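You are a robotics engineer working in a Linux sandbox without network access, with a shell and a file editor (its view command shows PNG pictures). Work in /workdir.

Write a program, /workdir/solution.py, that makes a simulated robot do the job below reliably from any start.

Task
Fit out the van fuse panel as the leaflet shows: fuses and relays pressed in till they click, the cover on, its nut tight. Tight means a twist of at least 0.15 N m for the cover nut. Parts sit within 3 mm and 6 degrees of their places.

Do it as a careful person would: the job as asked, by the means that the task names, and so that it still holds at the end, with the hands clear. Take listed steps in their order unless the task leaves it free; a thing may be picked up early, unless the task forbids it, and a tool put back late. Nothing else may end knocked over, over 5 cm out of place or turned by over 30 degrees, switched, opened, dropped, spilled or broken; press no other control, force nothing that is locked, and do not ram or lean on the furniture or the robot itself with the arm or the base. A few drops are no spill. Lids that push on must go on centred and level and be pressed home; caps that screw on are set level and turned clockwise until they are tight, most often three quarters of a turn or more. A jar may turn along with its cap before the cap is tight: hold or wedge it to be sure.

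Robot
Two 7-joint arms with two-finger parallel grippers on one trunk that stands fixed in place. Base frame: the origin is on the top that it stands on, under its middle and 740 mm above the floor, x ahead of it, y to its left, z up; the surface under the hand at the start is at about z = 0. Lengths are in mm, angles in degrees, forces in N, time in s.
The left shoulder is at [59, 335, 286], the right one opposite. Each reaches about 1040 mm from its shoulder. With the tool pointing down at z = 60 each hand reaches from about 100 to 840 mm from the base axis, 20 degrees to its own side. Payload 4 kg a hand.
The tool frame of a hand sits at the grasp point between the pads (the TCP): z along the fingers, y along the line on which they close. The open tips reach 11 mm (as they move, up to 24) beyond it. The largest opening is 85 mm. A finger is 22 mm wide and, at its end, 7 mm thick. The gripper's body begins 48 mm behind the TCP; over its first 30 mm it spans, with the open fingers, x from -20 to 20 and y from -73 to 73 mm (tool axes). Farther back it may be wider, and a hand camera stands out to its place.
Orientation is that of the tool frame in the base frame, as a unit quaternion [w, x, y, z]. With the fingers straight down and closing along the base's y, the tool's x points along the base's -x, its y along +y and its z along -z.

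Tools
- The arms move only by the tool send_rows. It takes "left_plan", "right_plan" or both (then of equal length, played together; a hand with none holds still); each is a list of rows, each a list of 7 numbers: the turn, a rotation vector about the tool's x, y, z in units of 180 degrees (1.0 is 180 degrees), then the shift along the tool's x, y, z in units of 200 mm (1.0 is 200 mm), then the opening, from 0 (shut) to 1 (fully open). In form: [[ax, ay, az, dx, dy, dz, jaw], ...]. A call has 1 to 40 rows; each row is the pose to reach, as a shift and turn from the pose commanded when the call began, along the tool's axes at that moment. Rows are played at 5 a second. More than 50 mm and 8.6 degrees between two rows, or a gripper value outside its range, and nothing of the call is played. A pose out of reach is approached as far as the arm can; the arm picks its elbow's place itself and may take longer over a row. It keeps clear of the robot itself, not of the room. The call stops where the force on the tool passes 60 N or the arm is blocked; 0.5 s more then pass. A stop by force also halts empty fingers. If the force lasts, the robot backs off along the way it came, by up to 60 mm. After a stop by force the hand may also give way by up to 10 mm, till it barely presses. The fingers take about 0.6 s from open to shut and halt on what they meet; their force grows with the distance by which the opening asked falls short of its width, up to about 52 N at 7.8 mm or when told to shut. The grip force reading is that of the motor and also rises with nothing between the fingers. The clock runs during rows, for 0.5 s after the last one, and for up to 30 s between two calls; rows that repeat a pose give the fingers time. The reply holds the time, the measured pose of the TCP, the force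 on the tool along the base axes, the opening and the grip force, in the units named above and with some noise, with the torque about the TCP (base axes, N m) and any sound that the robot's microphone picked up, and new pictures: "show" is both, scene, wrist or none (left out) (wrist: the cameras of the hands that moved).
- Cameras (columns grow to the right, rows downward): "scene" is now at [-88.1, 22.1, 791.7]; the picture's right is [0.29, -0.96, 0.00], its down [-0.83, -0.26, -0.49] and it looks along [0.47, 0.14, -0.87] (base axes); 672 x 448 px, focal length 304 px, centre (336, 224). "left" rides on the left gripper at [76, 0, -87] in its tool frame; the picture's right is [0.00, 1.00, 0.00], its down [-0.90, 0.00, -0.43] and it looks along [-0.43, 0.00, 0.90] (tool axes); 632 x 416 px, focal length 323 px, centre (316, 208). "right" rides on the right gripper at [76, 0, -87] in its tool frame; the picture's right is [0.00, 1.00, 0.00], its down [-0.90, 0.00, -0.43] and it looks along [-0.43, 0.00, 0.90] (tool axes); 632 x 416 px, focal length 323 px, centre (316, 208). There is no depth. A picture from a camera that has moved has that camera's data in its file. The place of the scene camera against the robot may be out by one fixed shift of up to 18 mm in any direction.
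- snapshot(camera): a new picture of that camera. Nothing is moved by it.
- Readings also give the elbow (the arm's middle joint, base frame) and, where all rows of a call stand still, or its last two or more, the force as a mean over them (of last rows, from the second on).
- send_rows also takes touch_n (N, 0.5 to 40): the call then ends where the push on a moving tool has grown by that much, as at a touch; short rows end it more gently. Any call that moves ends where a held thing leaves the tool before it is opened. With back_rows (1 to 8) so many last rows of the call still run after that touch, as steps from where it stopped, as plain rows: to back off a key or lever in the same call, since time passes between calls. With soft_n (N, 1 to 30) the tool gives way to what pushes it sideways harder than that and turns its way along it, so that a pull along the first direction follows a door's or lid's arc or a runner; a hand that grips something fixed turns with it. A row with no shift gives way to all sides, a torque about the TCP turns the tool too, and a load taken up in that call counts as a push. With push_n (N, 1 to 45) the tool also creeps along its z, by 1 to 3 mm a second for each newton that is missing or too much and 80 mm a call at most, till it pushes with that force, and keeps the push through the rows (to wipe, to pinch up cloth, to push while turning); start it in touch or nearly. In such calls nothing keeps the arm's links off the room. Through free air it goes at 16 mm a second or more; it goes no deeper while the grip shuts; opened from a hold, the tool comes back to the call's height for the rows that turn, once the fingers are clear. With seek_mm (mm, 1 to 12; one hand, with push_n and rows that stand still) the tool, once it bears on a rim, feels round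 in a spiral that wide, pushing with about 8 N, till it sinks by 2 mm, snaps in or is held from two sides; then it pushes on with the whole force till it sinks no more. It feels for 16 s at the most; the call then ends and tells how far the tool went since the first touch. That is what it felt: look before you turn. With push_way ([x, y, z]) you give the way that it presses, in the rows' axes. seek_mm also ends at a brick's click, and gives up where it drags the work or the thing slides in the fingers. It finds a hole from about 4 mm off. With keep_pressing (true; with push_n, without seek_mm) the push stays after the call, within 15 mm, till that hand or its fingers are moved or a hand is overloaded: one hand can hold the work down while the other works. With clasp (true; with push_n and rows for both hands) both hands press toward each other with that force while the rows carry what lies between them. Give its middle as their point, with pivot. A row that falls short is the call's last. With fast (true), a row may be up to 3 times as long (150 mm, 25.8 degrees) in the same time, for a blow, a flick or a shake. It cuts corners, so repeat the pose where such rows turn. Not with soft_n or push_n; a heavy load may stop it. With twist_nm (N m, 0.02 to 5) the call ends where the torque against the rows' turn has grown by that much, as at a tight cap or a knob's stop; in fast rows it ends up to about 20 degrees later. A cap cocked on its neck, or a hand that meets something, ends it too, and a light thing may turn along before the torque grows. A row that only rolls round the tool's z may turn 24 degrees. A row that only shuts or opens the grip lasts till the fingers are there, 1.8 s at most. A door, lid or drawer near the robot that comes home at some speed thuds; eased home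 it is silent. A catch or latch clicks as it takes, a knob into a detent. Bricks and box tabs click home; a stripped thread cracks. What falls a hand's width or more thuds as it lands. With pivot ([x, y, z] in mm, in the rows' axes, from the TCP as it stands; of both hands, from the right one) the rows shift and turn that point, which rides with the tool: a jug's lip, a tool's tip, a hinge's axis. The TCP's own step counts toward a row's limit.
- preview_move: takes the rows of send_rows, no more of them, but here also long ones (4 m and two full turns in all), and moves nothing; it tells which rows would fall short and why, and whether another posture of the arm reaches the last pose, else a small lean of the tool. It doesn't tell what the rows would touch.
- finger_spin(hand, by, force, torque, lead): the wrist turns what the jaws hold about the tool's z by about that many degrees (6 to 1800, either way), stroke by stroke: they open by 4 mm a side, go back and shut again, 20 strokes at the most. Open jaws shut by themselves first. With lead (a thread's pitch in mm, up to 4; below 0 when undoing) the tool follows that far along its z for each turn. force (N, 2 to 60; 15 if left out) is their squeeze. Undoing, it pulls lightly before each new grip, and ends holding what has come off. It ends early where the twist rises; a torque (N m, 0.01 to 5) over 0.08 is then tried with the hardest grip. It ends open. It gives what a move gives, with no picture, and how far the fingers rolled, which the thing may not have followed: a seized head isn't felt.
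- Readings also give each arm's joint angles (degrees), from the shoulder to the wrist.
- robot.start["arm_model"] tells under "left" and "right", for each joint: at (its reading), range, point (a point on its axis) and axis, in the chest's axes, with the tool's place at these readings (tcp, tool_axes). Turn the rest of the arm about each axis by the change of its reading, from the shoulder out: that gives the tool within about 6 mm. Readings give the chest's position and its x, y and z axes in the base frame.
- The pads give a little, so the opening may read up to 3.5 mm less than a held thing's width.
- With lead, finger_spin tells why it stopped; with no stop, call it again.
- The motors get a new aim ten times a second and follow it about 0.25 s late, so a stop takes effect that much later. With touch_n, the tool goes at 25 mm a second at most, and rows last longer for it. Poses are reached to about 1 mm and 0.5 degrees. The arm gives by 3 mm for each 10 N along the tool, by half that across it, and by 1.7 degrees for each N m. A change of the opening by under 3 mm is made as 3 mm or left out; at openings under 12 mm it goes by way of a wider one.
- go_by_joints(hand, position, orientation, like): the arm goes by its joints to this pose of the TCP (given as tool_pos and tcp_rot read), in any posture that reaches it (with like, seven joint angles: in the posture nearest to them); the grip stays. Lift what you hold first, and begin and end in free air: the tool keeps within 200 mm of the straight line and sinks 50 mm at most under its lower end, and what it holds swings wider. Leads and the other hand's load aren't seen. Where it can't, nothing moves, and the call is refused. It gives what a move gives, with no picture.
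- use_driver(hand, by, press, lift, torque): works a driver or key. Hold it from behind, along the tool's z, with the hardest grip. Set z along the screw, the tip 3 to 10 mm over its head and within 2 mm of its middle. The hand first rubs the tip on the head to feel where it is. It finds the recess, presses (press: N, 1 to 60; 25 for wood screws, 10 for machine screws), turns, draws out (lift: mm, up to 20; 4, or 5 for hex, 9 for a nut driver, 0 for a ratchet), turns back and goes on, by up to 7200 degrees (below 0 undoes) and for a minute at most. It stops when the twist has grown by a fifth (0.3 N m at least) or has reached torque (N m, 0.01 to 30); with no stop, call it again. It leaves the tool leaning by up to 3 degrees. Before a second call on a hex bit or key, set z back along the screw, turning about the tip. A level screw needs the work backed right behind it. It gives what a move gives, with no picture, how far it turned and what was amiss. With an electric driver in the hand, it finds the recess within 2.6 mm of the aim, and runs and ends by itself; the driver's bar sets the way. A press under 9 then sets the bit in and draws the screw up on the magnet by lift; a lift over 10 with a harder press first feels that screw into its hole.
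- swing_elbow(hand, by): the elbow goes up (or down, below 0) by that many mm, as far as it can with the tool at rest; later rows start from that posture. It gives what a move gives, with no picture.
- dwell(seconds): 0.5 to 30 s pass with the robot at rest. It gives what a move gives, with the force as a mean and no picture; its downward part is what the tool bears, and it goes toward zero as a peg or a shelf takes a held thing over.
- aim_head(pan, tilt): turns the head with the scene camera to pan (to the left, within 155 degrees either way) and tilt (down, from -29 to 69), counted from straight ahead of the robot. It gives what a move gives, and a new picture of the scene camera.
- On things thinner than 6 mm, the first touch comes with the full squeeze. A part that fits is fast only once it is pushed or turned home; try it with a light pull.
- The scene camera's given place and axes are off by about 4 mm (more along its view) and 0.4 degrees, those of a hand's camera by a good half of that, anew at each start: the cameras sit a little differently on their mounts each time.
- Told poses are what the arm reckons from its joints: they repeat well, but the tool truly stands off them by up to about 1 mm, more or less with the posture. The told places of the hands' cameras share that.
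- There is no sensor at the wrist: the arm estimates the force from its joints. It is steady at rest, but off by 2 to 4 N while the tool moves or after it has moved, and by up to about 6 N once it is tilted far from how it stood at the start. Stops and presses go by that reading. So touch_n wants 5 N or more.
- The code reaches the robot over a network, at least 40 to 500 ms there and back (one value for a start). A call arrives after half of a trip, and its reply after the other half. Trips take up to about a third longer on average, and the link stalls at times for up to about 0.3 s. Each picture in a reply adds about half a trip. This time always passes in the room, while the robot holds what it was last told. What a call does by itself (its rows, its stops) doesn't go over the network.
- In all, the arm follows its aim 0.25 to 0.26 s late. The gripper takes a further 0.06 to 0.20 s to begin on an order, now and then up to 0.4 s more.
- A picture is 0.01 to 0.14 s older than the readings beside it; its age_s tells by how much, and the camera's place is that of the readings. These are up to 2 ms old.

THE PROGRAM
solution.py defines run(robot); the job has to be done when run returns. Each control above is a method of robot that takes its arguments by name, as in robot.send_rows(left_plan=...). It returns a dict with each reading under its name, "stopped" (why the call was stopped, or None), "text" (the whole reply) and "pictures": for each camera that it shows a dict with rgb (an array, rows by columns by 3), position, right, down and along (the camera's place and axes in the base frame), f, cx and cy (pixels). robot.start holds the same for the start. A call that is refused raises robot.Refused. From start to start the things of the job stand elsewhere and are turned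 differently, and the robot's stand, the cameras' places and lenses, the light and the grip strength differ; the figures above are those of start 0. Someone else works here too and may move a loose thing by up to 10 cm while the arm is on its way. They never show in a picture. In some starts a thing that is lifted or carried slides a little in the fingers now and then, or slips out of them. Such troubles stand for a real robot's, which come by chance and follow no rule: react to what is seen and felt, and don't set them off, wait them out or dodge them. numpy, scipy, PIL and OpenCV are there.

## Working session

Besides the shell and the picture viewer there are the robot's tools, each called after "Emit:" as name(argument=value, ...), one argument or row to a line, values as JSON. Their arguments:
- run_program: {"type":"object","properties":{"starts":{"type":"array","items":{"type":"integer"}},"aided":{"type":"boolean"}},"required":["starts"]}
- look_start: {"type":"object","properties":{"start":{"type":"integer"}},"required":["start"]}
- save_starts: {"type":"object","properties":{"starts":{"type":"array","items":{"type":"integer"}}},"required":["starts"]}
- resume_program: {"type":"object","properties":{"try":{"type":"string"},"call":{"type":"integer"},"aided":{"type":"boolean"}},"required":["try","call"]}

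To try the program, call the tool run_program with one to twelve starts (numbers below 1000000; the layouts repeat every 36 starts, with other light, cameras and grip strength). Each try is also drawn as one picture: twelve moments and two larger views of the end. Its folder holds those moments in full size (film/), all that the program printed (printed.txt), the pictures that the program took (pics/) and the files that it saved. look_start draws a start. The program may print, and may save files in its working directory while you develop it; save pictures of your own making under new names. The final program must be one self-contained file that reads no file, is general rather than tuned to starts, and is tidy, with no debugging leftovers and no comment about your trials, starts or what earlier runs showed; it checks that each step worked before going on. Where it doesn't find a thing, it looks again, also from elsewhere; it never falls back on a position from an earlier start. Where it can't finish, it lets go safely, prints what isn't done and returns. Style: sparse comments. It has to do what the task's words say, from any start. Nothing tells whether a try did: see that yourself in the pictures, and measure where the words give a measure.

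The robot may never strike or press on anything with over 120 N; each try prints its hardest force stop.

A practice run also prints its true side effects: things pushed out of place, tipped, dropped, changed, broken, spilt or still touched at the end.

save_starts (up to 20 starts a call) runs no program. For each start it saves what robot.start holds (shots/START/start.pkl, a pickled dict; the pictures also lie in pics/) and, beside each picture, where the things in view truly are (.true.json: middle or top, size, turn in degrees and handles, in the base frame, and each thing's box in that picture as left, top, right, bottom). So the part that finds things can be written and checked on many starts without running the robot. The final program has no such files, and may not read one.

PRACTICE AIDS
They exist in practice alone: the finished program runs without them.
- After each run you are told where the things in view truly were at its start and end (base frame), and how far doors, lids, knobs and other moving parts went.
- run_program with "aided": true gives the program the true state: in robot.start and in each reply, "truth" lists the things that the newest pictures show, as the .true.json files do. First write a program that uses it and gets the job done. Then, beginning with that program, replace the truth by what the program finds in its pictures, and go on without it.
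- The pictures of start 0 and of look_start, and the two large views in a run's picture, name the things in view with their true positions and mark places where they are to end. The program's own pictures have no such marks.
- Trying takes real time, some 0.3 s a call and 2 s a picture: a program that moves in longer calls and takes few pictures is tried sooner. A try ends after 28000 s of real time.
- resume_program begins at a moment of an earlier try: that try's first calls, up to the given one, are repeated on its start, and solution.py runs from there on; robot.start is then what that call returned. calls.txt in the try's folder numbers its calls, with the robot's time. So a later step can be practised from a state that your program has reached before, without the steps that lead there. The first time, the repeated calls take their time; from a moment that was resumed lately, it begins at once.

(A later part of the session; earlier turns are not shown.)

```bash
cd /workdir/dev/src; cat 50_drive.py 60_scene.py
```

```text
class Driver:
    """The robot's calls, with a record of where the arms are and of what stands round them."""

    def __init__(self, robot):
        self.robot, self.rng = robot, np.random.default_rng(0)
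        self.arms = [Arm(robot.start, name) for name in HANDS]
        self.head = Lens()
        self.things, self.walls = [], []

    def other(self, arm):
        return self.arms[1 - self.arms.index(arm)]

    def room(self, without=None):
        skipped = [without] + [arm.held for arm in self.arms]
        blocks = [block for thing in self.things if thing not in skipped for block in thing.blocks()]
        return Room(TRUNK + [arm.foot for arm in self.arms] + self.walls + blocks)

    def call(self, control, **arguments):
        try:
            reply = getattr(self.robot, control)(**arguments)
        except self.robot.Refused as refusal:
            raise Failed(f"{control} was refused: {refusal}") from None
        if "left_tool_pos" in reply:
            for arm in self.arms:
                arm.read(reply)
        return reply

    def view(self, picture, arm=None):
        view, grow = View(picture, arm.lens if arm else self.head), 2 if arm else 12
        view.arm = arm
        posts = TRUNK[:2] + TRUNK[3:] + [a.foot for a in self.arms]
        view.screens = [(pose, [Box(-half, half)], radius) for pose, half, radius in posts]
        view.screens += [(a.pose, hand_boxes(a.width), grow) for a in self.arms if a is not arm]
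        view.balls = np.vstack([a.balls(a.q)[0, :ARM_END if a is arm else WRIST_END] for a in self.arms]) + (0, 0, 0, grow)
        if arm:
            view.tool = Pose(arm.pose.p, view.told.R @ MOUNT.R.T)
            view.told = view.tool * MOUNT
            view.fingers = [(view.tool, hand_boxes(arm.width)[:10], 1)]
        view.mask()
        return view

    def look(self, arm=None):
        camera = arm.name if arm else "scene"
        return self.view(self.call("snapshot", camera=camera)["pictures"][camera], arm)

    def move(self, arm, *poses, jaw=None, step=25, hold=1, **options):
        """Go straight through the poses; the jaw takes its new opening from the first row on."""
        if jaw is not None:
            arm.jaw = float(np.clip(jaw, 0, FULL_OPEN))
        origin, last, way = arm.aim, arm.aim, []
        for pose in poses or [arm.aim]:
            far, angle = last.apart(pose)
            change = np.r_[pose.p - last.p, Pose(R=pose.R @ last.R.T).rotvec]
            count = int(max(1, np.ceil(far / step), np.ceil(angle / 6)))
            way += [last.nudged(change * k / count) for k in range(1, count + 1)]
            last = pose
        local = [origin.inv * pose for pose in way + way[-1:] * hold]
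        rows = [[*(pose.rotvec / np.pi).tolist(), *(pose.p / 200).tolist(), arm.jaw / FULL_OPEN] for pose in local]
        reply = self.call("send_rows", **{arm.name + "_plan": rows}, **options)
        far, angle = arm.pose.apart(last)
        if reply["stopped"]:
            arm.aim = arm.pose
        elif "push_n" in options:
            arm.aim = arm.pose.back(GIVE * arm.force @ arm.pose.R[:, 2])
        else:
            arm.aim = arm.pose if (far > 1.8 or angle > 2) and norm(arm.force) < 6 else last
        return reply

    def swing(self, arm, q, target=None):
        """Go by the joints to a posture, in legs short enough to keep near the straight line."""
        legs = [q]
        while legs:
            p = arm.chain.tools(np.linspace(arm.q, legs[-1], 15))[0]
            line = p[-1] - p[0]
            stray = norm(p - p[0] - np.clip((p - p[0]) @ line / max(line @ line, 1), 0, 1)[:, None] * line).max()
            if stray > 120 or p[:, 2].min() < min(p[0, 2], p[-1, 2]) - 25:
                legs.append((arm.q + legs[-1]) / 2)
                continue
            leg = legs.pop()
            pose = target if target is not None and not legs else arm.chain.tool(leg)
            x, y, z, w = Rotation.from_matrix(pose.R).as_quat().tolist()
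            reply = self.call("go_by_joints", hand=arm.name, position=pose.p.tolist(), orientation=[w, x, y, z],
                              like=leg.tolist())
            arm.aim = pose
            if reply["stopped"] or arm.pose.apart(pose)[0] > 5:
                arm.aim = arm.pose
                raise Failed(f"the {arm.name} arm didn't get through: {reply['stopped']}")

    def route(self, arm, q, margin=20):
        room, load = self.room(), arm.load()
        other = self.other(arm)
        other = other.balls(other.q, load=other.load())[0]
        return find_path(arm.chain, arm.q, q, lambda Q: posture_gap(arm, Q, room, other, load=load), margin, self.rng)

    def follow(self, arm, path, target=None):
        for waypoint in path[1:-1]:
            self.swing(arm, waypoint)
        self.swing(arm, path[-1], target)


SMALL = {"relay": (RELAY, "grey"), "red fuse": (FUSE, "red"), "orange fuse": (FUSE, "orange"), "blue fuse": (FUSE, "blue"),
         "green fuse": (FUSE, "green"), "yellow fuse": (FUSE, "yellow"), "nut": (NUT, "yellow")}
# Model, and the paint and height at which its middle shows.
LARGE = {"panel": (PANEL, "dark", BLOCK_TOP), "leaflet": (LEAFLET, "paper", 190), "fuse holder": (FUSE_HOLDER, "light", 16),
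         "relay holder": (RELAY_HOLDER, "light", 16), "cover": (COVER, "clear", 36)}
CELL = 20
CELLS = grid(np.arange(-500, 1101, CELL), np.arange(-1100, 1101, CELL), [0.0])
CELL_ROWS = len(np.unique(CELLS[:, 0]))


def on_flat(mm, degrees):
    return freedoms((X, Y), (Z,), mm, degrees)


def find_table(views):
    """The outline of the table top, as a convex polygon."""
    votes = sum(sample(view.paint("table", 1), view.project(CELLS)) * view.sees(CELLS) for view in views)
    patches, count = ndimage.label(ndimage.binary_opening(votes.reshape(CELL_ROWS, -1) > 0.5, np.ones((3, 3))))
    large = np.flatnonzero(np.bincount(patches.ravel())[1:] > 40) + 1
    if not len(large):
        raise Failed("the table top isn't seen")
    return cv2.convexHull(CELLS[np.isin(patches.ravel(), large), :2].astype(np.float32))[:, 0]


def find_large(views, name, cells):
    model, paint, height = LARGE[name]
    spots = cells + height * Z
    shown = sum(sample(view.paint(paint, 1), view.project(spots)) * view.sees(spots) for view in views) > 0.1
    if not shown.any():
        return None
    seeds = cells[shown][::1 + shown.sum() // 160]
    if model is LEAFLET:
        coarse = cells[~(cells % (2 * CELL)).any(1)]
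        seeds = coarse[norm(coarse[:, None] - seeds).min(1) < 150]
    turns = np.array(model.rests[0])
    p, R = np.repeat(seeds, len(turns), 0), np.tile(turns, (len(seeds), 1, 1))
    views = [view for view in views if view.sees(spots[shown]).any()]
    votes = sum(view.agreement(model.coat, None, p, R)[0] for view in views)
    fits = []
    for _ in range(4):
        best = votes.argmax()
        fits.append(climb(views, model.coat, None, Pose(p[best], R[best]), on_flat(25, 6)))
        votes[(norm(p - p[best]) < 60) & (R[:, :, 0] @ R[best, :, 0] > 0.7)] = -np.inf
    return refit_large(views, name, max(fits, key=lambda fit: fit[1])[0])


def refit_large(views, name, pose):
    model = LARGE[name][0]
    pose, votes, area = climb(views, model.coat, None, pose, on_flat(8, 2))
    shown = np.any([view.sees(pose(model.coat.points[model.coat.own])) for view in views], 0).mean()
    return Thing(name, model, pose, max(view.clarity(model, pose) for view in views), (shown > 0.5) * votes / max(area, 1))


def find_resting(view, name, uv, floor):
    """The best pose for a small part that shows at uv and rests at the floor's height, and its merit."""
    model, colour = SMALL[name]
    starts = []
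    for turns, odds in zip(model.rests, (1, 0.8, 0.8, 0.8) if view.scale(view.on_plane(uv, floor)) > 0.6 else (1,)):
        heights = model.corners @ turns[0][2]
        z = floor - heights.min()
        spots = [view.on_plane(uv, z + rise) * (1, 1, 0) + z * Z for rise in (0, heights.max())]
        p, R = np.repeat(spots, len(turns), 0), np.tile(turns, (2, 1, 1))
        votes = view.agreement(model.coat, colour, p, R)[0]
        for _ in range(2 if odds == 1 else 1):
            best = votes.argmax()
            starts.append((votes[best], odds, Pose(p[best], R[best])))
            votes[np.einsum("nij,ij->n", R, R[best]) > 2.3] = -np.inf
    least, fits = 0.7 * max(start[0] for start in starts), []
    for votes, odds, pose in starts:
        if votes >= least or odds == 1:
            pose, votes, area = climb([view], model.coat, colour, pose, on_flat(3, 9), 6)
            merit = votes * odds
            if view.scale(pose.p) > 0.9:
                pose, share = snap([view], model.outline, pose, on_flat(1.5, 4))
                merit *= 0.3 + share
            fits.append((Thing(name, model, pose, view.clarity(model, pose), votes / max(area, 1)), merit))
    return max(fits, key=lambda fit: fit[1])


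class Scene(Driver):
    """Finds the things and keeps track of them."""

    def __init__(self, robot):
        super().__init__(robot)
        self.table, self.cells, self.seen = None, None, None

    def named(self, name):
        """The things of that name that are not yet fitted, the surest first."""
        return sorted((t for t in self.things if t.name == name and not t.fitted), key=lambda t: -t.sharp * t.fit)

    @property
    def panel(self):
        return self.named("panel")[0]

    def loose(self, thing):
        return not thing.fitted and all(arm.held is not thing for arm in self.arms)

    def inset(self, points):
        """How far inside the table's edge the points are."""
        inward = unit((np.roll(self.table, -1, 0) - self.table)[:, ::-1] * (-1, 1))
        return ((np.asarray(points)[..., None, :2] - self.table) * inward).sum(-1).min(-1)

    def lay_out(self, views):
        """Find the table, and wall it round so that the arms keep out of what stands beyond it."""
        for view in views:
            view.mask()
        self.table = find_table(views)
        self.cells = CELLS[self.inset(CELLS) > 0]
        self.seen = np.zeros(len(self.cells))
        middle, size, yaw = cv2.minAreaRect(self.table)
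        self.walls = [(flat(*middle, yaw + 90 * k) * Pose((size[k % 2] / 2 + 270, 0, 0)), np.array([100, 1200, 420]), 0)
                      for k in range(4)]

    def chart(self, views, names):
        """Find these large things afresh."""
        for name in names:
            before = list(LARGE)[:list(LARGE).index(name)]
            for view in views:
                view.mask([t.screen(6) for t in self.things if t.name in before or not self.loose(t)])
            found = find_large(views, name, self.cells)
            if found and found.fit > 0.38:
                if found.sharp > 0.5 and found.model.outline and name != "panel":
                    found.pose = snap(views, found.model.outline, found.pose, on_flat(2, 0.7))[0]
                self.things = [thing for thing in self.things if thing.name != name] + [found]

    def calibrate(self, views):
        """Fit the panel and the cameras' mounts together, to the edges of the panel and of the finger pads."""
        near = [view for view in views if view.arm]
        for view in views:
            view.mask()
        panel = climb(near, PANEL.coat, None, self.panel.pose, on_flat(10, 2))[0]
        panel = snap(near, PANEL.outline, panel, on_flat(4, 1), (8, 6, 4, 3))[0]
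        shown = climb([view for view in views if not view.arm], PANEL.coat, None, panel, freedoms((X, Y), (), 10, 0))[0]
        self.head.fix = Pose((panel.p - shown.p) @ views[0].told.R)
        lenses = [self.head] + [arm.lens for arm in self.arms]
        fixes = [lens.fix for lens in lenses]
        sights = [(PANEL.outline, view) for view in views]

        def place(x):
            cameras = [(fix * Pose().nudged(step)).inv for fix, step in zip(fixes, x[6:].reshape(3, 6))]
            return [cameras[lenses.index(view.lens)] * (view.told.inv * panel.nudged(x[:6]) if outline is PANEL.outline
                                                        else MOUNT.inv) for outline, view in sights]

        spread = [3, 3, 0.3, 0.001, 0.001, 0.02, 6, 6, 10, 0.007, 0.007, 0.007] + [3, 3, 5, 0.006, 0.006, 0.006] * 2
        x, share = align(sights, place, spread, (10, 8, 6, 4, 3, 2, 2))
        if share < 0.3:
            raise Failed("the panel's edges aren't seen")
        self.panel.pose = panel.nudged(x[:6])
        for lens, fix, step in zip(lenses, fixes, x[6:].reshape(3, 6)):
            lens.fix = fix * Pose().nudged(step)

    def spot(self, view):
        """The small parts that a picture shows."""
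        found, screens = [], [t.screen(3) for t in self.things if t.name in LARGE or not self.loose(t)]
        view.mask(screens)
        for paint in ("light", "red", "orange", "blue", "green", "yellow"):
            names = [name for name, (_, colour) in SMALL.items() if colour == paint.replace("light", "grey")]
            for _ in range(2):
                count = len(found)
                _, _, stats, middles = cv2.connectedComponentsWithStats(np.uint8(view.paint(paint) > 0))
                for pixels, uv in zip(stats[1:, 4], middles[1:]):
                    point = view.on_plane(uv, 10)
                    area = pixels / view.scale(point) ** 2
                    if (200 if paint == "light" else 110) < area < 2600 and pixels > 9 and self.inset(point) > 0:
                        thing = max((find_resting(view, name, uv, 0) for name in names), key=lambda fit: fit[1])[0]
                        if thing.fit > 0.3 and thing.sharp > 0.08:
                            found.append(thing)
                if len(found) == count:
                    break
                view.mask(screens + [thing.screen(1.5) for thing in found])
        view.mask(screens)
        return found

    def notice(self, view):
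        """Bring what is known up to date with a picture."""
        for name in list(LARGE)[1:]:
            known = [thing for thing in self.things if thing.name == name]
            if not known or self.loose(known[0]) and self.in_doubt(view, known[0]):
                self.chart([view], [name])
        found = self.spot(view)
        self.seen = np.maximum(self.seen, view.scale(self.cells) * view.sees(self.cells + 5 * Z))
        loose = [thing for thing in self.things if thing.name in SMALL and self.loose(thing)]
        self.things = [thing for thing in self.things if thing not in loose]
        unseen = [thing for thing in loose if view.clarity(thing.model, thing.pose) < min(0.9 * thing.sharp, 0.7)]
        kept = []
        for thing in sorted(found + unseen, key=lambda thing: -min(thing.sharp, 0.7)):
            if all(norm(thing.pose.p - k.pose.p) > 14 + 16 * (thing.name == k.name and (k in found) != (thing in found))
                   for k in kept):
                kept.append(thing)
        self.things += kept

    def in_doubt(self, view, thing):
        """Whether a picture shows a large thing better than it is known, or shows that it has gone."""
        view.mask([t.screen(3) for t in self.things if t.name == "panel" or not self.loose(t)])
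        votes, area = view.agreement(thing.model.coat, None, thing.pose.p[None], thing.pose.R[None])
        clarity = view.clarity(thing.model, thing.pose)
        if clarity > 0.15 * view.scale(thing.pose.p) and votes < 0.15 * area:
            thing.sharp = 0
        return clarity >= min(thing.sharp, 0.6)

    def gauge(self, view):
        """Measure how the thing lies in the hand that took the picture."""
        arm, thing = view.arm, view.arm.held
        coat, colour = thing.model.coat, SMALL[thing.name][1] if thing.name in SMALL else None
        across, closing, along = view.tool.R.T
        view.mask(fingers=False)
        pose = view.tool * arm.grip
        if thing.model is not COVER:
            pose, votes, area = climb([view], coat, colour, pose, freedoms((across, along), (closing,), 2.5, 7))
            if votes < 0.2 * area:
                raise Failed(f"the {thing.name} isn't seen in the hand")
        pose, share = snap([view], thing.model.outline, pose, freedoms((across, along), (closing,), 2, 3), (8, 5, 3, 2, 2))
        arm.grip, thing.pose = view.tool.inv * pose, pose

    def panel_in(self, view):
        """The panel's pose as this picture shows it."""
        view.mask([thing.screen(2) for thing in self.things if thing.name != "panel"])
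        pose, share = snap([view], PANEL.outline, self.panel.pose, on_flat(1, 0.2))
        return pose if share > 0.3 else self.panel.pose
```

```bash
cd /workdir/dev/src; cat 70_reach.py
```

```text
Stroke = collections.namedtuple("Stroke", "cost arm start end q_start q_end index")


def hand_gap(room, pose, opening, back):
    """Clearance of the fingers and the palm while they go from the pose by the vector `back`."""
    points = pose(hand_skin(round(opening)))
    return min(room.gap(points + np.linspace(0, 1, 5)[:, None, None] * back, 10).min(), points[:, 2].min() + 1.5)


class Mover(Scene):
    """Chooses postures, keeps the arms out of each other's way and takes the cameras where they are needed."""

    def __init__(self, robot):
        super().__init__(robot)
        self.attempt, self.misses = (None, np.zeros(7)), []

    def strokes(self, arm, pairs, opening, load=None, without=None):
        """The ways in which the arm can make these straight moves, the cheapest first."""
        Q, index = arm.chain.postures([start for start, _ in pairs]) if pairs else ((), ())
        if not len(Q):
            return []
        room = self.room(without)
        gap = posture_gap(arm, Q, room, None, opening, load)
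        Q, index, gap = Q[gap > 4], index[gap > 4], gap[gap > 4]
        if not len(Q):
            return []
        p, R = np.array([end.p for _, end in pairs])[index], np.array([end.R for _, end in pairs])[index]
        ends, good = arm.chain.settle(Q, p, R, 4)
        gap = np.minimum(gap + 10, posture_gap(arm, ends, room, None, opening, fingers=False))
        slack = np.minimum(arm.chain.slack(Q), arm.chain.slack(ends))
        good &= (gap > 5) & (np.abs(ends - Q).max(1) < 40)
        swing = np.abs(Q - arm.q) * (1, 1, 1, 1, 0.7, 0.7, 0.5)
        cost = 0.15 * swing.max(1) + 0.05 * swing.sum(1) + 3 * np.maximum(0, 15 - slack) + 1.5 * np.maximum(0, 30 - gap)
        for missed, q in self.misses:
            cost += 50 * (missed is arm) * np.exp(-(norm(Q - q) / 40) ** 2)
        return [Stroke(cost[k], arm, *pairs[index[k]], Q[k], ends[k], index[k]) for k in np.argsort(cost) if good[k]]

    def goto(self, stroke, sight=()):
        """Take the arm to the stroke's start, the other arm first out of the way if need be."""
        arm, other = stroke.arm, self.other(stroke.arm)
        needed = np.vstack([*arm.balls([stroke.q_start, stroke.q_end], load=arm.load()), *sight])
        crowded = ball_gap(needed, other.balls(other.q, load=other.load())[0]) < 25
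        path = not crowded and self.route(arm, stroke.q_start)
        if not path:
            self.park(other, np.vstack([needed, *arm.balls(np.linspace(arm.q, stroke.q_start, 6))]))
        self.travel(stroke, path)

    def travel(self, stroke, path=None):
        self.attempt = stroke.arm, stroke.q_start
        path = path or self.route(stroke.arm, stroke.q_start)
        if not path:
            raise Failed(f"no way for the {stroke.arm.name} arm")
        self.follow(stroke.arm, path, stroke.start)

    def park(self, arm, avoid):
        """Take an arm to a high place on its own side, well away from these balls."""
        side = np.sign(arm.chain.points[0, 1])
        poses = [Pose((x, side * y, z), turn(Z, yaw) @ DOWN)
                 for x, y, z, yaw in grid((100, 300, 450), (300, 450, 650), (260, 400), range(0, 360, 90))]
        Q, _ = arm.chain.postures(poses, (-50, -25, 0, 25, 50))
        gap = posture_gap(arm, Q, self.room(), None, load=arm.load())
        apart = ball_gap(arm.balls(Q)[:, 3:], avoid)
        cost = 0.1 * np.abs(Q - arm.q).sum(1) + 5 * np.maximum(0, 50 - gap) + 3 * np.maximum(0, 90 - apart)
        for k in np.argsort(cost)[:12:3]:
            path = gap[k] > 20 and self.route(arm, Q[k])
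            if path:
                return self.follow(arm, path)
        raise Failed(f"the {arm.name} arm can't get out of the way")

    def look_at(self, point, distance, wanted, arms, unlike=()):
        """A hand's picture of the point, with as many as may be of the wanted points in it, unlike some earlier ones."""
        room, poses, costs, sights = self.room(), [], [], []
        leans = [np.eye(3)] + [turn(Y, a) for a in (-40, -18, 18)] + [turn(X, a) for a in (-30, 30)]
        for yaw, lean in itertools.product(range(0, 360, 30), leans):
            R = turn(Z, yaw) @ DOWN @ lean @ MOUNT.R
            way = R @ unit((0, -0.18, 1))
            camera = Pose(point - distance * way, R)
            sight = point - np.arange(40, distance - 30, 15)[:, None] * way
            new = all(R[:, 0] @ view.pose.R[:, 0] < 0.3 and way @ unit(point - view.pose.p) < 0.92 for view in unlike)
            if new and room.gap(sight).min() > 8:
                local = camera.inv(wanted)
                slopes = local[:, :2] / np.maximum(local[:, 2:], 1)
                shown = (np.abs(slopes[:, 0]) < 0.9) & (np.abs(slopes[:, 1] + 0.2) < 0.4) & (norm(local) < 1.5 * distance)
                poses.append(camera * MOUNT.inv)
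                costs.append(60 * (1 + way[2]) - 60 * shown.mean())
                sights.append(np.column_stack([sight, np.full(len(sight), 10)]))
        options = [s for arm in arms for s in self.strokes(arm, [(pose, pose) for pose in poses], arm.width)]
        for stroke in sorted(options, key=lambda s: s.cost + costs[s.index]):
            if ball_gap(stroke.arm.balls(stroke.q_start)[0, :ARM_END], sights[stroke.index]) > 0:
                self.goto(stroke, [sights[stroke.index]])
                return self.look(stroke.arm)
        raise Failed("no hand can look there")

    def survey(self):
        pictures = self.robot.start["pictures"]
        views = [self.view(pictures["scene"])] + [self.view(pictures[arm.name], arm) for arm in self.arms]
        for arm in self.arms:
            self.move(arm, arm.aim.shifted(120 * Z))
        views += [self.look(arm) for arm in (None, *self.arms)]
        for pan in (0, -45, 45, None):
            self.lay_out(views)
            self.chart(views, LARGE)
            if pan is None or self.named("panel") and self.named("leaflet"):
                break
            views.append(self.view(self.call("aim_head", pan=pan, tilt=55)["pictures"]["scene"]))
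        if not self.named("panel"):
            raise Failed("the panel isn't found")
        for arm in self.arms:
            near = []
            for distance in (270, 220, 220):
                with contextlib.suppress(Failed):
                    near.append(self.look_at(self.panel.pose(BLOCK_TOP * Z), distance, self.panel.pose(PANEL.corners), [arm], near))
            views += near
        self.calibrate(views)
        self.chart(views, list(LARGE)[1:])
        for view in views[3:]:
            self.notice(view)

    def find(self, name, near):
        """The thing of that name; if it isn't known, the hands look for it, beginning near the given point."""
        for count in range(24):
            if self.named(name):
                return self.named(name)[0]
            if count == 12:
                self.seen[:] = 0
            free = self.room().gap(self.cells + 8 * Z) > 0
            want = np.maximum(0.65 - self.seen, 0) * free / (1 + (norm(self.cells - near) / 300) ** 3)
            best = (want ** 0.5 * (np.exp(-(cdist(self.cells, self.cells) / 90) ** 2) @ want)).argmax()
            around = norm(self.cells - self.cells[best])
            try:
                self.notice(self.look_at(self.cells[best], 320, self.cells[(around < 300) & (want >= 0.2 * want[best])],
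                                         self.arms))
            except Failed:
                self.misses.append(self.attempt)
            self.seen[around < 45] = 1
        raise Stuck(f"the {name} isn't found")
```

```bash
cd /workdir/dev/src; cat 80_job.py
```

```text
# The leaflet's steps: what goes where along the panel.
STEPS = [("yellow fuse", -72), ("green fuse", -48), ("yellow fuse", -24), ("orange fuse", 24), ("red fuse", 48),
         ("blue fuse", 72), ("relay", -112), ("relay", 112), ("cover", 0), ("nut", 0)]
# Height when seated, how far above that it stops if it misses its hole, the push, and the play that frees it.
Fit = collections.namedtuple("Fit", "height rim push play")
FITS = {FUSE: Fit(POCKET_FLOOR + 10.65, 12.7, 40, 4.3), RELAY: Fit(POCKET_FLOOR + 12.5, 11, 44, 6),
        COVER: Fit(LEDGE, 18, 7, 14), NUT: Fit(STUD_TOP - 3, 10, 6, 9)}
NUT_TWIST, NUT_LEAD = 0.3, 1.0


def span(model, grip):
    return np.ptp(grip(model.corners)[:, 1])


def seats(model, x):
    """The places of a part in the panel's frame that count as the same."""
    return [flat(x, 0, yaw, FITS[model].height) * Pose(R=turn(X, flip))
            for yaw in range(0, 360, 30 if model is NUT else 180) for flip in ((0, 180) if model is NUT else (0,))]


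def grasps(thing):
    """Tool poses that take a resting thing, each with a cost and the width between the pads."""
    model, pose = thing.model, thing.pose
    heights = pose(model.corners)[:, 2]
    axes = {COVER: [Y], NUT: [turn(Z, yaw) @ X for yaw in range(0, 180, 30)] + [Z]}.get(model, [X, Y, Z])
    shifts = {COVER: (20, 40), NUT: (6,)}.get(model, (5, 10, 14))
    for axis in axes:
        closing, extent = pose.R @ axis, model.corners @ axis
        if abs(closing[2]) > 0.45:
            continue
        middle = pose(model.body.middle + axis * (extent.max() + extent.min()) / 2)
        level = unit(np.cross(closing, Z))
        down = np.cross(closing, level)
        lows = sorted({max(heights.min() + 1, heights.max() - depth) for depth in (18, 10)})
        length = np.ptp(pose(model.body.corners()) @ level)
        for tilt, shift, low in itertools.product(range(-45, 46, 15), (0, *shifts, *np.negative(shifts)), lows):
            a = np.radians(tilt)
            way = np.cos(a) * down + np.sin(a) * level
            tip = middle + (shift + 11 * np.sign(a) * (np.cos(a) - np.cos(2 * a))) * level
            tip += down * (low + 11 * abs(np.sin(a)) + 7 * abs(closing[2]) - middle[2]) / down[2]
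            cost = 0.7 * abs(tilt) + 45 * abs(shift) / shifts[-1] + 4 * (low - lows[0])
            if abs(shift) < length / 2 + 4:
                for side in (closing, -closing):
                    yield cost, frame(tip, way, side).back(tip_reach(np.ptp(extent))), np.ptp(extent)


def head_grips(model):
    """Grips from the head's side, by which a fuse or relay can be pushed home."""
    overlap = 9 if model is FUSE else 11
    return [frame(Z * (model.body.half[2] - overlap + tip_reach(2 * abs(model.body.half @ side))), -Z, side).inv
            for side in (X, -X, Y, -Y)]


def hands_apart(model, given, taken):
    """Whether a second hand can take this grip while the first holds the thing by that."""
    blocks = [(Pose(box.middle), box.half, 0) for box in hand_boxes(span(model, given))]
    first = Room(blocks + [(Pose(ball[:3]), np.zeros(3), ball[3]) for ball in WRIST_BALLS])
    second = given * taken.inv
    skin = second(hand_skin(round(span(model, taken) + 12)))
    balls = placed(WRIST_BALLS, second)
    return first.gap(np.vstack([skin, skin - 25 * second.R[:, 2]]), 10).min() > 1.5 \
        and (first.gap(balls[:, :3]) - balls[:, 3]).min() > 8


class Fitter(Mover):
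    """Does the job. `slot` is the place along the panel that is being fitted."""

    def __init__(self, robot):
        super().__init__(robot)
        self.slot, self.hint = None, None

    def seatings(self, arm, thing, grip):
        """The strokes that put the thing, held by this grip, into its seat; each has the seat for its index."""
        model, room = thing.model, self.room(thing)
        opening, lift = span(model, grip) + FITS[model].play, (100 if model is COVER else 80) * Z
        ends = [(seat, self.panel.pose * seat * grip.inv) for seat in seats(model, self.slot)]
        ends = [(seat, end) for seat, end in ends if end.R[2, 2] < -0.8 and hand_gap(room, end, opening, lift) > -1]
        found = self.strokes(arm, [(end.shifted(lift), end) for _, end in ends], opening, placed(model.balls, grip), thing)
        return [stroke._replace(index=ends[stroke.index][0]) for stroke in found]

    def taker_grips(self, taker, thing):
        return [grip for grip in head_grips(thing.model) if self.seatings(taker, thing, grip)] \
            if thing.model in (FUSE, RELAY) else []

    def plan_pick(self, thing):
        """The best stroke for picking the thing up, with the opening for its index."""
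        room, best = self.room(thing), None
        ready = {arm: self.taker_grips(self.other(arm), thing) for arm in self.arms}
        candidates = list(grasps(thing))
        for least, most in ((0, 25), (25, 50), (50, 999)):
            if best and best.cost < least + 110:
                break
            clear = []
            for cost, end, width in candidates:
                for play in (14, 6) if least <= cost < most else ():
                    gap = hand_gap(room, end, min(width + play, FULL_OPEN), -80 * end.R[:, 2])
                    if gap > 1.5:
                        clear.append((cost + 4 * (14 - play) + 4 * max(0, 2.4 - gap), end, width + play))
                        break
            for arm in self.arms:
                found = self.strokes(arm, [(end.back(80), end) for _, end, _ in clear], max(arm.width, 44), None, thing)
                cheapest = {stroke.index: stroke for stroke in reversed(found)}.values()
                for stroke in sorted(cheapest, key=lambda s: s.cost + clear[s.index][0]):
                    cost, grip = stroke.cost + clear[stroke.index][0], stroke.end.inv * thing.pose
                    if best and cost >= best.cost:
                        break
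                    if not self.seatings(arm, thing, grip):
                        cost += 30 if any(hands_apart(thing.model, grip, taken) for taken in ready[arm]) else 260
                    if not best or cost < best.cost:
                        best = stroke._replace(cost=cost, index=clear[stroke.index][2])
        return best

    def pick(self, name):
        looked = None
        for _ in range(6):
            self.find(name, self.hint)
            plans = [(self.plan_pick(thing), thing) for thing in self.named(name)[:2]]
            plan, thing = min(plans, key=lambda p: p[0].cost + 200 * max(0, 0.4 - p[1].sharp * p[1].fit) if p[0] else 1e9)
            self.hint = thing.pose.p
            if plan is None:
                self.notice(self.look_at(thing.pose.p, 200, [thing.pose.p], self.arms))
            elif looked and looked.arm is plan.arm and np.less(looked.start.apart(plan.start), (35, 32)).all() \
                    and np.abs(plan.q_start - plan.arm.q).max() < 45:
                return self.grasp(plan, thing)
            else:
                self.goto(plan)
                self.notice(self.look(plan.arm))
                looked = plan
        raise Failed(f"there is no way to take the {name}")

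    def grasp(self, plan, thing):
        arm, grip = plan.arm, plan.end.inv * thing.pose
        width = span(thing.model, grip)
        self.move(arm, plan.start, plan.end.back(45), jaw=plan.index, step=12, hold=0)
        self.move(arm, plan.end, step=5, touch_n=10)
        if arm.pose.apart(plan.end)[0] < 3:
            self.move(arm, jaw=width - 3 if thing.model is COVER else 0, hold=3)
            arm.held, arm.grip = thing, arm.pose.inv * thing.pose
            arm.grip.p[1] = grip.p[1]
            if self.holds(arm):
                self.move(arm, arm.aim.shifted(10 * Z), plan.start, step=10)
                return
            arm.held = None
            self.move(arm, jaw=plan.index, hold=3)
        self.move(arm, plan.start, step=12)
        raise Failed(f"the {thing.name} wasn't where the fingers went")

    def holds(self, arm):
        width = span(arm.held.model, arm.grip)
        return max(arm.jaw + 1.5, width - 5) < arm.width < width + 3

    def keep(self, arm):
        if not self.holds(arm):
            raise Failed(f"the {arm.held.name} has slipped")

    def plan_meeting(self, giver, grips):
        """The giver's stroke to where the other hand can take the thing by one of these grips."""
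        taker, thing = self.other(giver), giver.held
        side = np.sign(giver.chain.points[0, 1])
        upright = frame((0, 0, 0), Z, np.cross(Z, giver.grip.R[2] + 0.01 * X)).R.T
        for z in (150, 260, 380):
            turns = [turn(Z, yaw - 90 * side) @ turn(Y, lean) @ upright for yaw, lean in grid((-60, -30, 0, 30, 60), (30, 55, 85))]
            places = [Pose((x, y, z), R) for x, y in grid((240, 340, 440), (-110, 0, 110)) for R in turns]
            gives = self.strokes(giver, [(end.back(60), end) for end in (place * giver.grip.inv for place in places)],
                                 giver.width + 14, giver.load())
            gives = list({stroke.index: stroke for stroke in reversed(gives)}.values())[::-1][:45]
            best = None
            for grip in grips:
                ends = [places[give.index] * grip.inv for give in gives]
                for take in self.strokes(taker, [(end.back(60), end) for end in ends], span(thing.model, grip) + 12):
                    cost = take.cost + gives[take.index].cost
                    if (not best or cost < best[0]) and self.arms_apart(gives[take.index], take):
                        best = cost, gives[take.index]
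            if best:
                return best[1]
        raise Failed("the hands can't meet")

    @staticmethod
    def arms_apart(one, other):
        a, b = (s.arm.balls([s.q_start, s.q_end]).transpose(1, 0, 2) for s in (one, other))
        return min(ball_gap(p[:ARM_END].reshape(-1, 4), q.reshape(-1, 4)) for p, q in ((a, b), (b, a))) > 25

    def hand_over(self, giver, grips):
        taker, thing = self.other(giver), giver.held
        give = self.plan_meeting(giver, grips)
        self.goto(give._replace(start=give.end, q_start=give.q_end))
        self.keep(giver)
        self.gauge(self.look(giver))
        grips = [grip for grip in grips if hands_apart(thing.model, giver.grip, grip)]
        opening = max([span(thing.model, grip) + 12 for grip in grips], default=0)
        takes = self.strokes(taker, [(end.back(60), end) for end in (thing.pose * grip.inv for grip in grips)], opening)
        take = next((take for take in takes if self.arms_apart(give, take)), None)
        if not take:
            raise Failed(f"the {thing.name} lies awry in the hand")
        grip = grips[take.index]
        width = span(thing.model, grip)
        self.travel(take)
        self.move(taker, take.end.back(25), jaw=width + 12, step=10, hold=3)
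        self.move(taker, take.end, step=5, touch_n=10)
        if taker.pose.apart(take.end)[0] < 3 and self.holds(giver):
            self.move(taker, jaw=0, hold=3)
            if abs(taker.width - width) < 3:
                giver.held, taker.held, taker.grip = None, thing, grip
                self.move(giver, jaw=giver.width + 14, hold=3)
                self.move(giver, give.start, step=12)
                return
            self.move(taker, jaw=width + 12, hold=3)
        self.move(taker, take.start, step=12)
        raise Failed(f"the {taker.name} hand didn't get the {thing.name}")

    def insert(self, stroke, seek):
        arm, thing = stroke.arm, stroke.arm.held
        fit, plug = FITS[thing.model], thing.model in (FUSE, RELAY)
        self.goto(stroke)
        self.keep(arm)
        view = self.look(arm)
        self.gauge(view)
        seat = self.panel_in(view) * stroke.index
        home, opening = seat * arm.grip.inv, arm.width + fit.play
        if hand_gap(self.room(), home, opening, 60 * Z) < -1.5 or home.apart(stroke.end)[1] > 20:
            raise Failed(f"the {thing.name} lies awry in the hand")
        self.move(arm, home.shifted(stroke.start.p - stroke.end.p), home.shifted((fit.rim + 9) * Z), step=12)
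        self.keep(arm)
        heard = self.move(arm, home, step=2, touch_n=7)["text"]
        push = dict(push_n=fit.push, push_way=(-Z @ arm.aim.R).tolist())
        for _ in range(3):
            height = arm.pose.p[2] - home.p[2]
            if height > fit.rim - 3:
                heard += self.move(arm, hold=4, seek_mm=seek, **push)["text"]
                if arm.pose.p[2] - home.p[2] > fit.rim - 3:
                    break
            elif plug:
                heard += self.move(arm, hold=9, **push)["text"]
            elif height > 2.5:
                rocked = [arm.aim.nudged(np.r_[0, 0, 0, 0, 0, np.radians(a)]) for a in (0, 0.7, 1.4, 0.7, 0, -0.7, -1.4, -0.7, 0)]
                self.move(arm, *rocked, hold=3, **push)
            if re.search("heard:.*(snap|click)", heard) if plug else arm.pose.p[2] - home.p[2] < 2.5:
                self.move(arm, arm.pose.shifted(-1.2 * Z * plug), step=5)
                self.move(arm, jaw=opening, hold=3)
                arm.held, thing.pose, thing.fitted = None, seat, True
                self.move(arm, arm.aim.shifted(20 * Z), stroke.start, step=10)
                return
        self.move(arm, arm.pose.shifted(25 * Z), stroke.start, step=8)
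        raise Failed(f"the {thing.name} didn't go home")

    def put_down(self, arm):
        """Lay the held thing on a free spot, if possible one that both hands reach."""
        thing, grip, room = arm.held, arm.grip, self.room()
        model, opening = thing.model, min(arm.width + 14, FULL_OPEN)
        flips = [np.eye(3), turn(Z, 180)] + [turn(X, 180)] * (model is NUT)
        R = min((model.rests[0][0] @ flip @ grip.R.T for flip in flips), key=lambda R: R[2, 2])
        R = turn(np.cross(R[:, 2], -Z) + 1e-9, max(0, np.degrees(np.arccos(np.clip(-R[2, 2], -1, 1))) - 45)) @ R
        lowest = (np.vstack([grip(model.corners), hand_skin(round(arm.width))]) @ R[2]).min()
        reach = cdist(self.cells, [a.foot[0].p * (1, 1, 0) for a in self.arms])
        costs = (np.maximum(340 - reach, 0) + np.maximum(reach - 600, 0)).sum(1) + 0.1 * norm(self.cells - thing.pose.p)
        costs += 4 * np.maximum(85 - room.gap(self.cells + 8 * Z), 0) + 4 * np.maximum(90 - self.inset(self.cells), 0)
        costs += 100 * np.maximum(0.6 - self.seen, 0) + 300 * (norm(self.cells - self.hint) < 60)
        for _ in range(25):
            spot = self.cells[costs.argmin()]
            costs[norm(self.cells - spot) < 50] = np.inf
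            ends = []
            for yaw in range(0, 360, 30 if model is not COVER else 15):
                turned = turn(Z, yaw) @ R
                end = Pose(spot - (turned @ grip.p) * (1, 1, 0) + (1.5 - lowest) * Z, turned)
                balls = placed(model.balls, end * grip)
                if (room.gap(balls[:, :3]) - balls[:, 3]).min() > 4 and self.inset(balls).min() > 45 \
                        and hand_gap(room, end, opening + 10, -80 * turned[:, 2]) > 2.5:
                    ends.append(end)
            found = self.strokes(arm, [(end.back(80), end) for end in ends], opening, arm.load())
            if found:
                break
        else:
            raise Failed(f"there is no room to put the {thing.name} down")
        stroke = found[0]
        self.goto(stroke)
        self.notice(self.look(arm))
        balls = placed(model.balls, stroke.end * grip)
        if (self.room().gap(balls[:, :3]) - balls[:, 3]).min() < 0 or hand_gap(self.room(), stroke.end, opening, 0 * Z) < 1:
            raise Failed("the spot isn't free")
        self.move(arm, stroke.end.back(25), step=12, hold=0)
        self.move(arm, stroke.end, step=3, touch_n=8)
        self.move(arm, jaw=opening, hold=3)
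        arm.held, thing.sharp, self.hint = None, 0.3, thing.pose.p
        self.move(arm, stroke.start, step=12)

    def lose(self, arm):
        """Forget a thing that has left the hand; it has to be looked for."""
        self.hint = arm.held.pose.p * (1, 1, 0)
        self.things.remove(arm.held)
        arm.held, self.seen[:] = None, 0
        self.notice(self.look(arm))
        self.notice(self.look())

    def fit(self, name, slot):
        self.slot, self.hint, self.misses, troubles = slot, self.panel.pose.p, [], 0
        for _ in range(30):
            arm = next((arm for arm in self.arms if arm.held), None)
            try:
                if arm is None:
                    self.pick(name)
                elif arm.width < arm.jaw + 1.5:
                    self.lose(arm)
                elif troubles > 2 or not self.holds(arm):
                    self.put_down(arm)
                elif strokes := self.seatings(arm, arm.held, arm.grip):
                    return self.insert(strokes[0], 4 + 1.5 * troubles)
                elif grips := [grip for grip in self.taker_grips(self.other(arm), arm.held)
                               if hands_apart(arm.held.model, arm.grip, grip)]:
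                    self.hand_over(arm, grips)
                else:
                    self.put_down(arm)
                troubles = 0
            except Failed as trouble:
                print(f"{trouble}; trying again")
                troubles += 1
                self.misses.append(self.attempt)
        raise Stuck(f"the {name} couldn't be fitted")

    def tighten(self):
        nut = next(thing for thing in self.things if thing.name == "nut" and thing.fitted)
        ends = [Pose(nut.pose.p + (tip_reach(24.4) - 3) * Z, turn(Z, yaw) @ DOWN) for yaw in range(0, 360, 30)]
        found = [s for arm in self.arms for s in self.strokes(arm, [(end.back(70), end) for end in ends], 40, None, nut)]
        if not found:
            raise Failed("no hand reaches the nut")
        stroke = min(found, key=lambda s: s.cost + 0.5 * abs(s.q_end[6]))
        arm = stroke.arm
        self.goto(stroke, [(*stroke.end((0, 0, -120)), 125)])
        stud = self.panel_in(self.look(arm)).p
        end = Pose((*stud[:2], stroke.end.p[2]), stroke.end.R)
        self.move(arm, end.back(25), jaw=38, step=12, hold=2)
        self.move(arm, end, step=4, touch_n=10)
        tight = False
        while not tight and arm.pose.p[2] - tip_reach(24.4) > LEDGE + 37.5:
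            reply = self.call("finger_spin", hand=arm.name, by=720, force=20, torque=NUT_TWIST, lead=NUT_LEAD)
            tight = "twist" in (reply["stopped"] or "")
            if reply["stopped"] and not tight:
                break
        arm.aim = arm.pose
        self.move(arm, jaw=40, hold=3)
        self.move(arm, arm.aim.shifted(70 * Z), step=12)
        if not tight:
            raise Failed("the nut isn't tight")

    def retire(self):
        """Let go of whatever is held and take the hands clear."""
        for arm in self.arms:
            try:
                if arm.held:
                    self.put_down(arm)
                self.park(arm, np.array([(*self.panel.pose.p, 200)]))
            except Failed as trouble:
                print(trouble)


def run(robot):
    fitter = Fitter(robot)
    left = [f"{name} at {slot} mm" if slot else name for name, slot in STEPS] + ["tightening the nut"]
    try:
        fitter.survey()
        for step in STEPS:
            fitter.fit(*step)
            left.pop(0)
        fitter.tighten()
        left.pop(0)
    except (Failed, Stuck) as trouble:
        print(trouble)
    if fitter.named("panel"):
        fitter.retire()
    print("Not done: " + ", ".join(left) if left else "The panel is fitted out.")
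```

```bash
cd /workdir/dev; ls; cat mk.sh; cat exp/common.py; cat exp/d1.py; cat mock.py
```

```text
c1.py
c10.py
c11.py
c12.py
c13.py
c14.py
c15.py
c16.py
c17.py
c18.py
c2.py
c3.py
c4.py
c5.py
c6.py
c7.py
c8.py
c9.py
data.py
dl.py
exp
fix3.pkl
fix3b.pkl
m1.py
m2.py
m3.py
mk.sh
mock.py
mont.py
rect.py
show.py
src
x1.py
x2.py
x3.py
x4.py
x5.py
x6.py
xlib.py
#!/bin/bash
# mk.sh exp  -> solution.py = src + common + exp
cd /workdir; cat dev/src/[1-8]*.py dev/exp/common.py dev/exp/$1.py > solution.py

import pickle
np.set_printoptions(precision=2, suppress=True, linewidth=200)
def true_thing(t):
    n=t["name"]; c=np.array(t["centre"]); d=turn(Z,t["yaw"])@X
    if "holder" in n:
        m=FUSE_HOLDER if "fuse" in n else RELAY_HOLDER
        return Thing(n,m,flat(c[0],c[1],t["yaw"]),9,1)
    if n=="fuse cover": return Thing("cover",COVER,flat(c[0],c[1],t["yaw"],c[2]-18),9,1)
    if n=="cover nut": return Thing("nut",NUT,flat(c[0],c[1],0,c[2]),9,1)
    if n=="leaflet": return Thing(n,LEAFLET,flat(c[0],c[1],t["yaw"]),9,1)
    m=RELAY if "relay" in n else FUSE; n="relay" if "relay" in n else n
    mid=m.boxes[1].half[2]
    if t["tilt"]<45: return Thing(n,m,flat(c[0],c[1],t["yaw"],c[2]+mid),9,1)
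    p=c-d*mid; p[2]=m.body.half[0]
    return Thing(n,m,frame(p,-d,np.cross(-d,Z)),9,1)
def postures(D,arm,poses,opening=None,near=None,without=(),fingers=True,other=True):
    Q,_=arm.chain.postures(poses[:1])
    if not len(Q): return None
    room=D.room(without); o=D.other(arm); ob=o.balls(o.q)[0] if other else None
    good=posture_gap(arm,Q,room,ob,opening,fingers=fingers)>12
    cur=Q; slack=arm.chain.slack(Q)
    for p in poses[1:]:
        cur,ok=arm.chain.settle(cur,p.p,p.R); good&=ok&(posture_gap(arm,cur,room,ob,opening,fingers=False)>8); slack=np.minimum(slack,arm.chain.slack(cur))
    if not good.any(): return None
    cost=np.abs(Q-(arm.q if near is None else near)).max(1)+3*np.maximum(0,20-slack)+0.1*np.abs(Q-arm.q).sum(1)
    cost[~good]=1e9
    return Q[cost.argmin()],cost.min()
def rep(D,arm,tag,r=None):
    print(tag,arm.name,'pos',arm.pose.p,'off',arm.aim.inv(arm.pose.p),'F',arm.force,'w',arm.width, (r or {}).get(arm.name+'_finger_force'),'t',(r or {}).get('clock'),(r or {}).get('stopped'))
    if r: 
        extra=[l for l in r['text'].split('\n') if not any(l.startswith(k) for k in('left_','right_','clock','chest','head pan','picture'))]
        if extra: print('   ',' | '.join(extra)[:600])
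def tr(D,arm,n):
    r=D.call('snapshot',camera=arm.name)
    for t in r.get('truth',[]):
        if n in t['name'] and 'holder' not in t['name']: print('   ',t['name'],t['centre'],t['yaw'],t['tilt'],arm.pose.p)
def best(D,arm,options,opening=None):
    res=[(postures(D,arm,ps,opening),ps) for ps in options]
    res=[(q[1],k,q[0],ps) for k,(q,ps) in enumerate(res) if q]
    return min(res)[1:]

import time as _time
_Fitter=Fitter
def _yawerr(a,b,sym): return (yaw_of(a)-yaw_of(b)+sym/2)%sym-sym/2
class Fitter(_Fitter):
    clock=0; ncall=0; truth=[]
    def call(self,control,**a):
        r=super().call(control,**a); self.clock=r.get('clock',self.clock); self.ncall+=1
        if r.get('truth') is not None and r.get('pictures'): self.truth=r['truth']
        extra=[l for l in r.get('text','').split('\n') if 'joints allow' not in l and not any(l.startswith(k) for k in('left_','right_','clock','chest','head pan','picture')) and l.strip()]
        if r.get('stopped') or (extra and control!='snapshot') or 'push_n' in a:
            h=a.get('hand') or ('left' if 'left_plan' in a else 'right'); arm=self.arms[HANDS.index(h)]
            self.say('   .',control,h,{k:v for k,v in a.items() if k.endswith(('_n','_mm'))},'p',arm.pose.p,'F',arm.force,'w',arm.width,'|',' | '.join(extra)[:300])
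        return r
    def say(self,*a): print(f'[{self.ncall} {self.clock:.0f}s]',*a)
    def err(self,t):
        T=[true_thing(x) for x in self.truth if x['name']!='brown fuse']
        T=[x for x in T if x.name==t.name]
        if not T: return 'no truth'
        x=min(T,key=lambda x:norm(x.pose.p-t.pose.p))
        ax=2 if t.model in(FUSE,RELAY) and abs(x.pose.R[2,2])<0.7 else 0
        return f'd {t.pose.p-x.pose.p} yaw {_yawerr(t.pose.R[:,ax],x.pose.R[:,ax],360 if ax==2 else 180):.1f}'
    def listing(self):
        for t in self.things:
            if not t.fitted: self.say('      ',t.name,t.pose.p,f'up {t.pose.R[2].round(1)} sharp {t.sharp:.2f} fit {t.fit:.2f}',self.err(t))
    def survey(self):
        self.truth=self.robot.start.get('truth',[])
        t=_time.process_time(); super().survey(); self.truth=self.robot.start.get('truth',[])
        self.say('survey cpu',_time.process_time()-t,'panel',self.panel.pose.p,yaw_of(self.panel.pose.R[:,0]))
        for l in [self.head]+[a.lens for a in self.arms]: self.say('   fix',l.fix.p,np.degrees(l.fix.rotvec))
        self.listing()
    def fit(self,name,slot):
        self.say('=== FIT',name,slot); super().fit(name,slot)
    def grasp(self,plan,thing):
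        self.say('grasp',thing.name,plan.arm.name,f'cost {plan.cost:.0f} tilt {np.degrees(np.arccos(-plan.end.R[2,2].clip(-1,1))):.0f} open {plan.index:.0f} sharp {thing.sharp:.2f} fit {thing.fit:.2f} up {thing.pose.R[2].round(1)}',thing.pose.p,self.err(thing))
        super().grasp(plan,thing); self.say('   width',plan.arm.width)
    def gauge(self,view):
        g=view.arm.grip; super().gauge(view); h=view.arm.grip
        self.say('gauge',view.arm.name,'moved',h.p-g.p,np.degrees(Pose(R=h.R@g.R.T).rotvec),'w',view.arm.width,'| vs truth',self.err(view.arm.held))
    def panel_in(self,view):
        p=super().panel_in(view); d=self.panel.pose.inv*p
        self.say('panel_in',d.p,np.degrees(d.rotvec[2]).round(2)); return p
    def hand_over(self,giver,grips):
        self.say('hand_over',giver.name); super().hand_over(giver,grips); self.say('   width',self.other(giver).width)
    def insert(self,stroke,seek):
        self.say('insert',stroke.arm.name); super().insert(stroke,seek); self.say('   done')
    def put_down(self,arm): self.say('PUT_DOWN',arm.name); super().put_down(arm)
    def lose(self,arm): self.say('LOSE',arm.name); super().lose(arm); self.listing()
    def park(self,arm,avoid): self.say('park',arm.name); super().park(arm,avoid)
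    def look_at(self,point,*a,**k): self.say('look_at',np.array(point)); return super().look_at(point,*a,**k)
    def tighten(self): self.say('tighten'); super().tighten()
    records=[]
    def view(self,picture,arm=None):
        v=super().view(picture,arm)
        pic=dict(picture); pic['rgb']=cv2.imencode('.png',np.ascontiguousarray(picture['rgb']))[1]
        P=lambda p:None if p is None else (p.p,p.R)
        import sys; f=sys._getframe(1); stack=[]
        while f and len(stack)<4: stack.append(f.f_code.co_name); f=f.f_back
        self.records.append(dict(n=self.ncall,pic=pic,arm=arm and arm.name,stack=stack,truth=self.truth,slot=getattr(self,'slot',None),
            fixes=[P(l.fix) for l in [self.head]+[a.lens for a in self.arms]],
            arms=[dict(q=a.q,pose=P(a.pose),width=a.width,grip=P(a.grip),held=a.held and self.things.index(a.held)) for a in self.arms],
            things=[dict(name=t.name,pose=P(t.pose),sharp=t.sharp,fit=t.fit,fitted=t.fitted) for t in self.things],table=self.table))
        return v
_run=run
def run(robot):
    try: _run(robot)
    finally: pickle.dump(Fitter.records,open('records.pkl','wb'))
from data import *
import time,traceback
class MockRobot:
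    class Refused(Exception): pass
    def __init__(self,s):
        self.start,_,A=load(s); self.truth=[true_thing(t) for t in A if t['name']!='brown fuse']
        self.ch={h:Chain(self.start,h) for h in HANDS}
        self.q={h:np.array(self.start[h+'_joint angles'],float) for h in HANDS}
        self.pose={h:self.ch[h].tool(self.q[h]) for h in HANDS}
        self.w={h:85.2 for h in HANDS}; self.t=0; self.n=0; self.pics=0; self.F=None; self.log=[]; self.worst=99; self.spins=0
    def reply(self,text='',stopped=None):
        r={'text':text,'stopped':stopped,'clock':self.t}; self.n+=1
        for h in HANDS:
            x,y,z,w=Rotation.from_matrix(self.pose[h].R).as_quat()
            r.update({h+'_tool_pos':self.pose[h].p,h+'_tcp_rot':[w,x,y,z],h+'_joint angles':self.q[h].copy(),h+'_width':self.w[h],h+'_wrist_force':[0,0,0]})
        return r
    def send_rows(self,left_plan=None,right_plan=None,**o):
        h='left' if left_plan else 'right'; rows=left_plan or right_plan; P=self.pose[h]
        assert len(rows)<=40,len(rows)
        for r in rows:
            T=P*Pose(np.array(r[3:6])*200,Rotation.from_rotvec(np.array(r[:3])*np.pi).as_matrix())
            Q,ok=self.ch[h].settle([self.q[h]],T.p,T.R)
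            if not ok[0]:
                if self.ch[h].slack(Q)[0]<-3 or self.ch[h].tool(Q[0]).apart(T)[0]>2: self.log.append(f'SHORT {h} slack {self.ch[h].slack(Q)[0]:.0f}'); break
            self.q[h]=Q[0]; self.pose[h]=T
        self.t+=len(rows)*0.2+0.5
        jaw=rows[-1][6]*85.2; arm=self.F.arms[HANDS.index(h)]
        near=[t for t in self.F.things if t.model in FITS and norm(t.pose(t.model.body.middle)-self.pose[h]((0,0,20)))<(60 if t.model is COVER else 24) and not (t.fitted and t.model is not NUT)]
        self.w[h]=jaw
        if arm.held: self.w[h]=max(jaw,span(arm.held.model,arm.grip))
        elif near: 
            t=min(near,key=lambda t:norm(t.pose.p-self.pose[h]((0,0,20)))); self.w[h]=max(jaw,span(t.model,self.pose[h].inv*t.pose))
        return self.reply('heard: snap' if 'push_n' in o else '')
    def go_by_joints(self,hand,position,orientation,like):
        w,*v=orientation; T=Pose(position,Rotation.from_quat([*v,w]).as_matrix())
        self.t+=1+np.abs(like-self.q[hand]).max()/50
        self.q[hand]=np.array(like); self.pose[hand]=T
        return self.reply()
    def finger_spin(self,hand,**k):
        self.spins+=1; return self.reply(stopped='twist' if self.spins>2 else None)
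class Mock(Fitter):
    def look(self,arm=None):
        self.robot.pics+=1
        class V: pass
        v=V(); v.arm=arm; return v
    def notice(self,view): pass
    def gauge(self,view): pass
    def panel_in(self,view): return self.panel.pose
    def survey(self):
        V=[self.view(self.robot.start['pictures'][c],a) for c,a in zip(('scene','left','right'),[None]+self.arms)]
        self.lay_out(V); self.chart(V,LARGE); self.seen[:]=1
        T=self.robot.truth; names={t.name for t in T}
        P=self.panel; yaw=round(yaw_of(P.pose.R[:,0])/45)*45; P.pose=flat(*P.pose.p[:2],yaw)
        for t in T:
            if t.name in('fuse holder','relay holder'): P.pose=t.pose*Pose(R=np.eye(3)) ; P.pose=flat(*t.pose.p[:2],yaw)*Pose((350 if 'fuse' in t.name else -260,35,0))
        self.things=[P]+T
        if 'leaflet' not in names: self.chart(V,['leaflet'])
        for n,x in (('fuse holder',-350),('relay holder',260)):
            if n not in names: self.things.append(Thing(n,LARGE[n][0],P.pose*Pose((x,-35,0)),9,1))
        for arm in self.arms: self.move(arm,arm.aim.shifted(120*Z))
        for arm in self.arms: self.look_at(self.panel.pose((0, 0, BLOCK_TOP)), 270, self.panel.pose(PANEL.corners), [arm])
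    def find(self,name,near):
        if not self.named(name): raise Stuck('hidden')
    def grasp(self,plan,thing):
        self.robot.log.append(f'{plan.arm.name[0].upper()}{plan.cost:.0f}/t{np.degrees(np.arccos(-plan.end.R[2,2].clip(-1,1))):.0f}/w{plan.index-span(thing.model,plan.end.inv*thing.pose):.0f}'); super().grasp(plan,thing)
    def put_down(self,arm): self.robot.log.append('PUT'); super().put_down(arm)
    def park(self,arm,avoid): self.robot.log.append('p'); super().park(arm,avoid)
    def plan_meeting(self,g,grips):
        s=super().plan_meeting(g,grips); self.robot.log.append(f'm{(s.end*g.grip).p[2]:.0f}'); return s
    def insert(self,stroke,seek): self.robot.log.append(f'i{stroke.arm.name[0].upper()}{stroke.cost:.0f}'); super().insert(stroke,seek)
def print(*a):
    if R: R.log.append('<'+' '.join(map(str,a))+'>')
import builtins,data,dl
dl.print=print
R=None
if __name__=='__main__':
  for s in eval(sys.argv[1]):
    R=MockRobot(s); F=Mock(R); R.F=F; t0=time.time()
    try:
        F.survey()
        for step in STEPS:
            R.log.append('| '+step[0][:3])
            try: F.fit(*step)
            except Stuck as e:
                R.log.append(f'STUCK({e})')
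                for a in F.arms:
                    if a.held: F.things.remove(a.held); a.held=None
        F.tighten(); F.retire()
    except Exception as e: R.log.append('EXC '+traceback.format_exc()[-700:])
    builtins.print(s,f'cpu {time.time()-t0:.0f}s sim {R.t:.0f}s calls {R.n} pics {R.pics}',' '.join(R.log)[:1500],flush=True)
```

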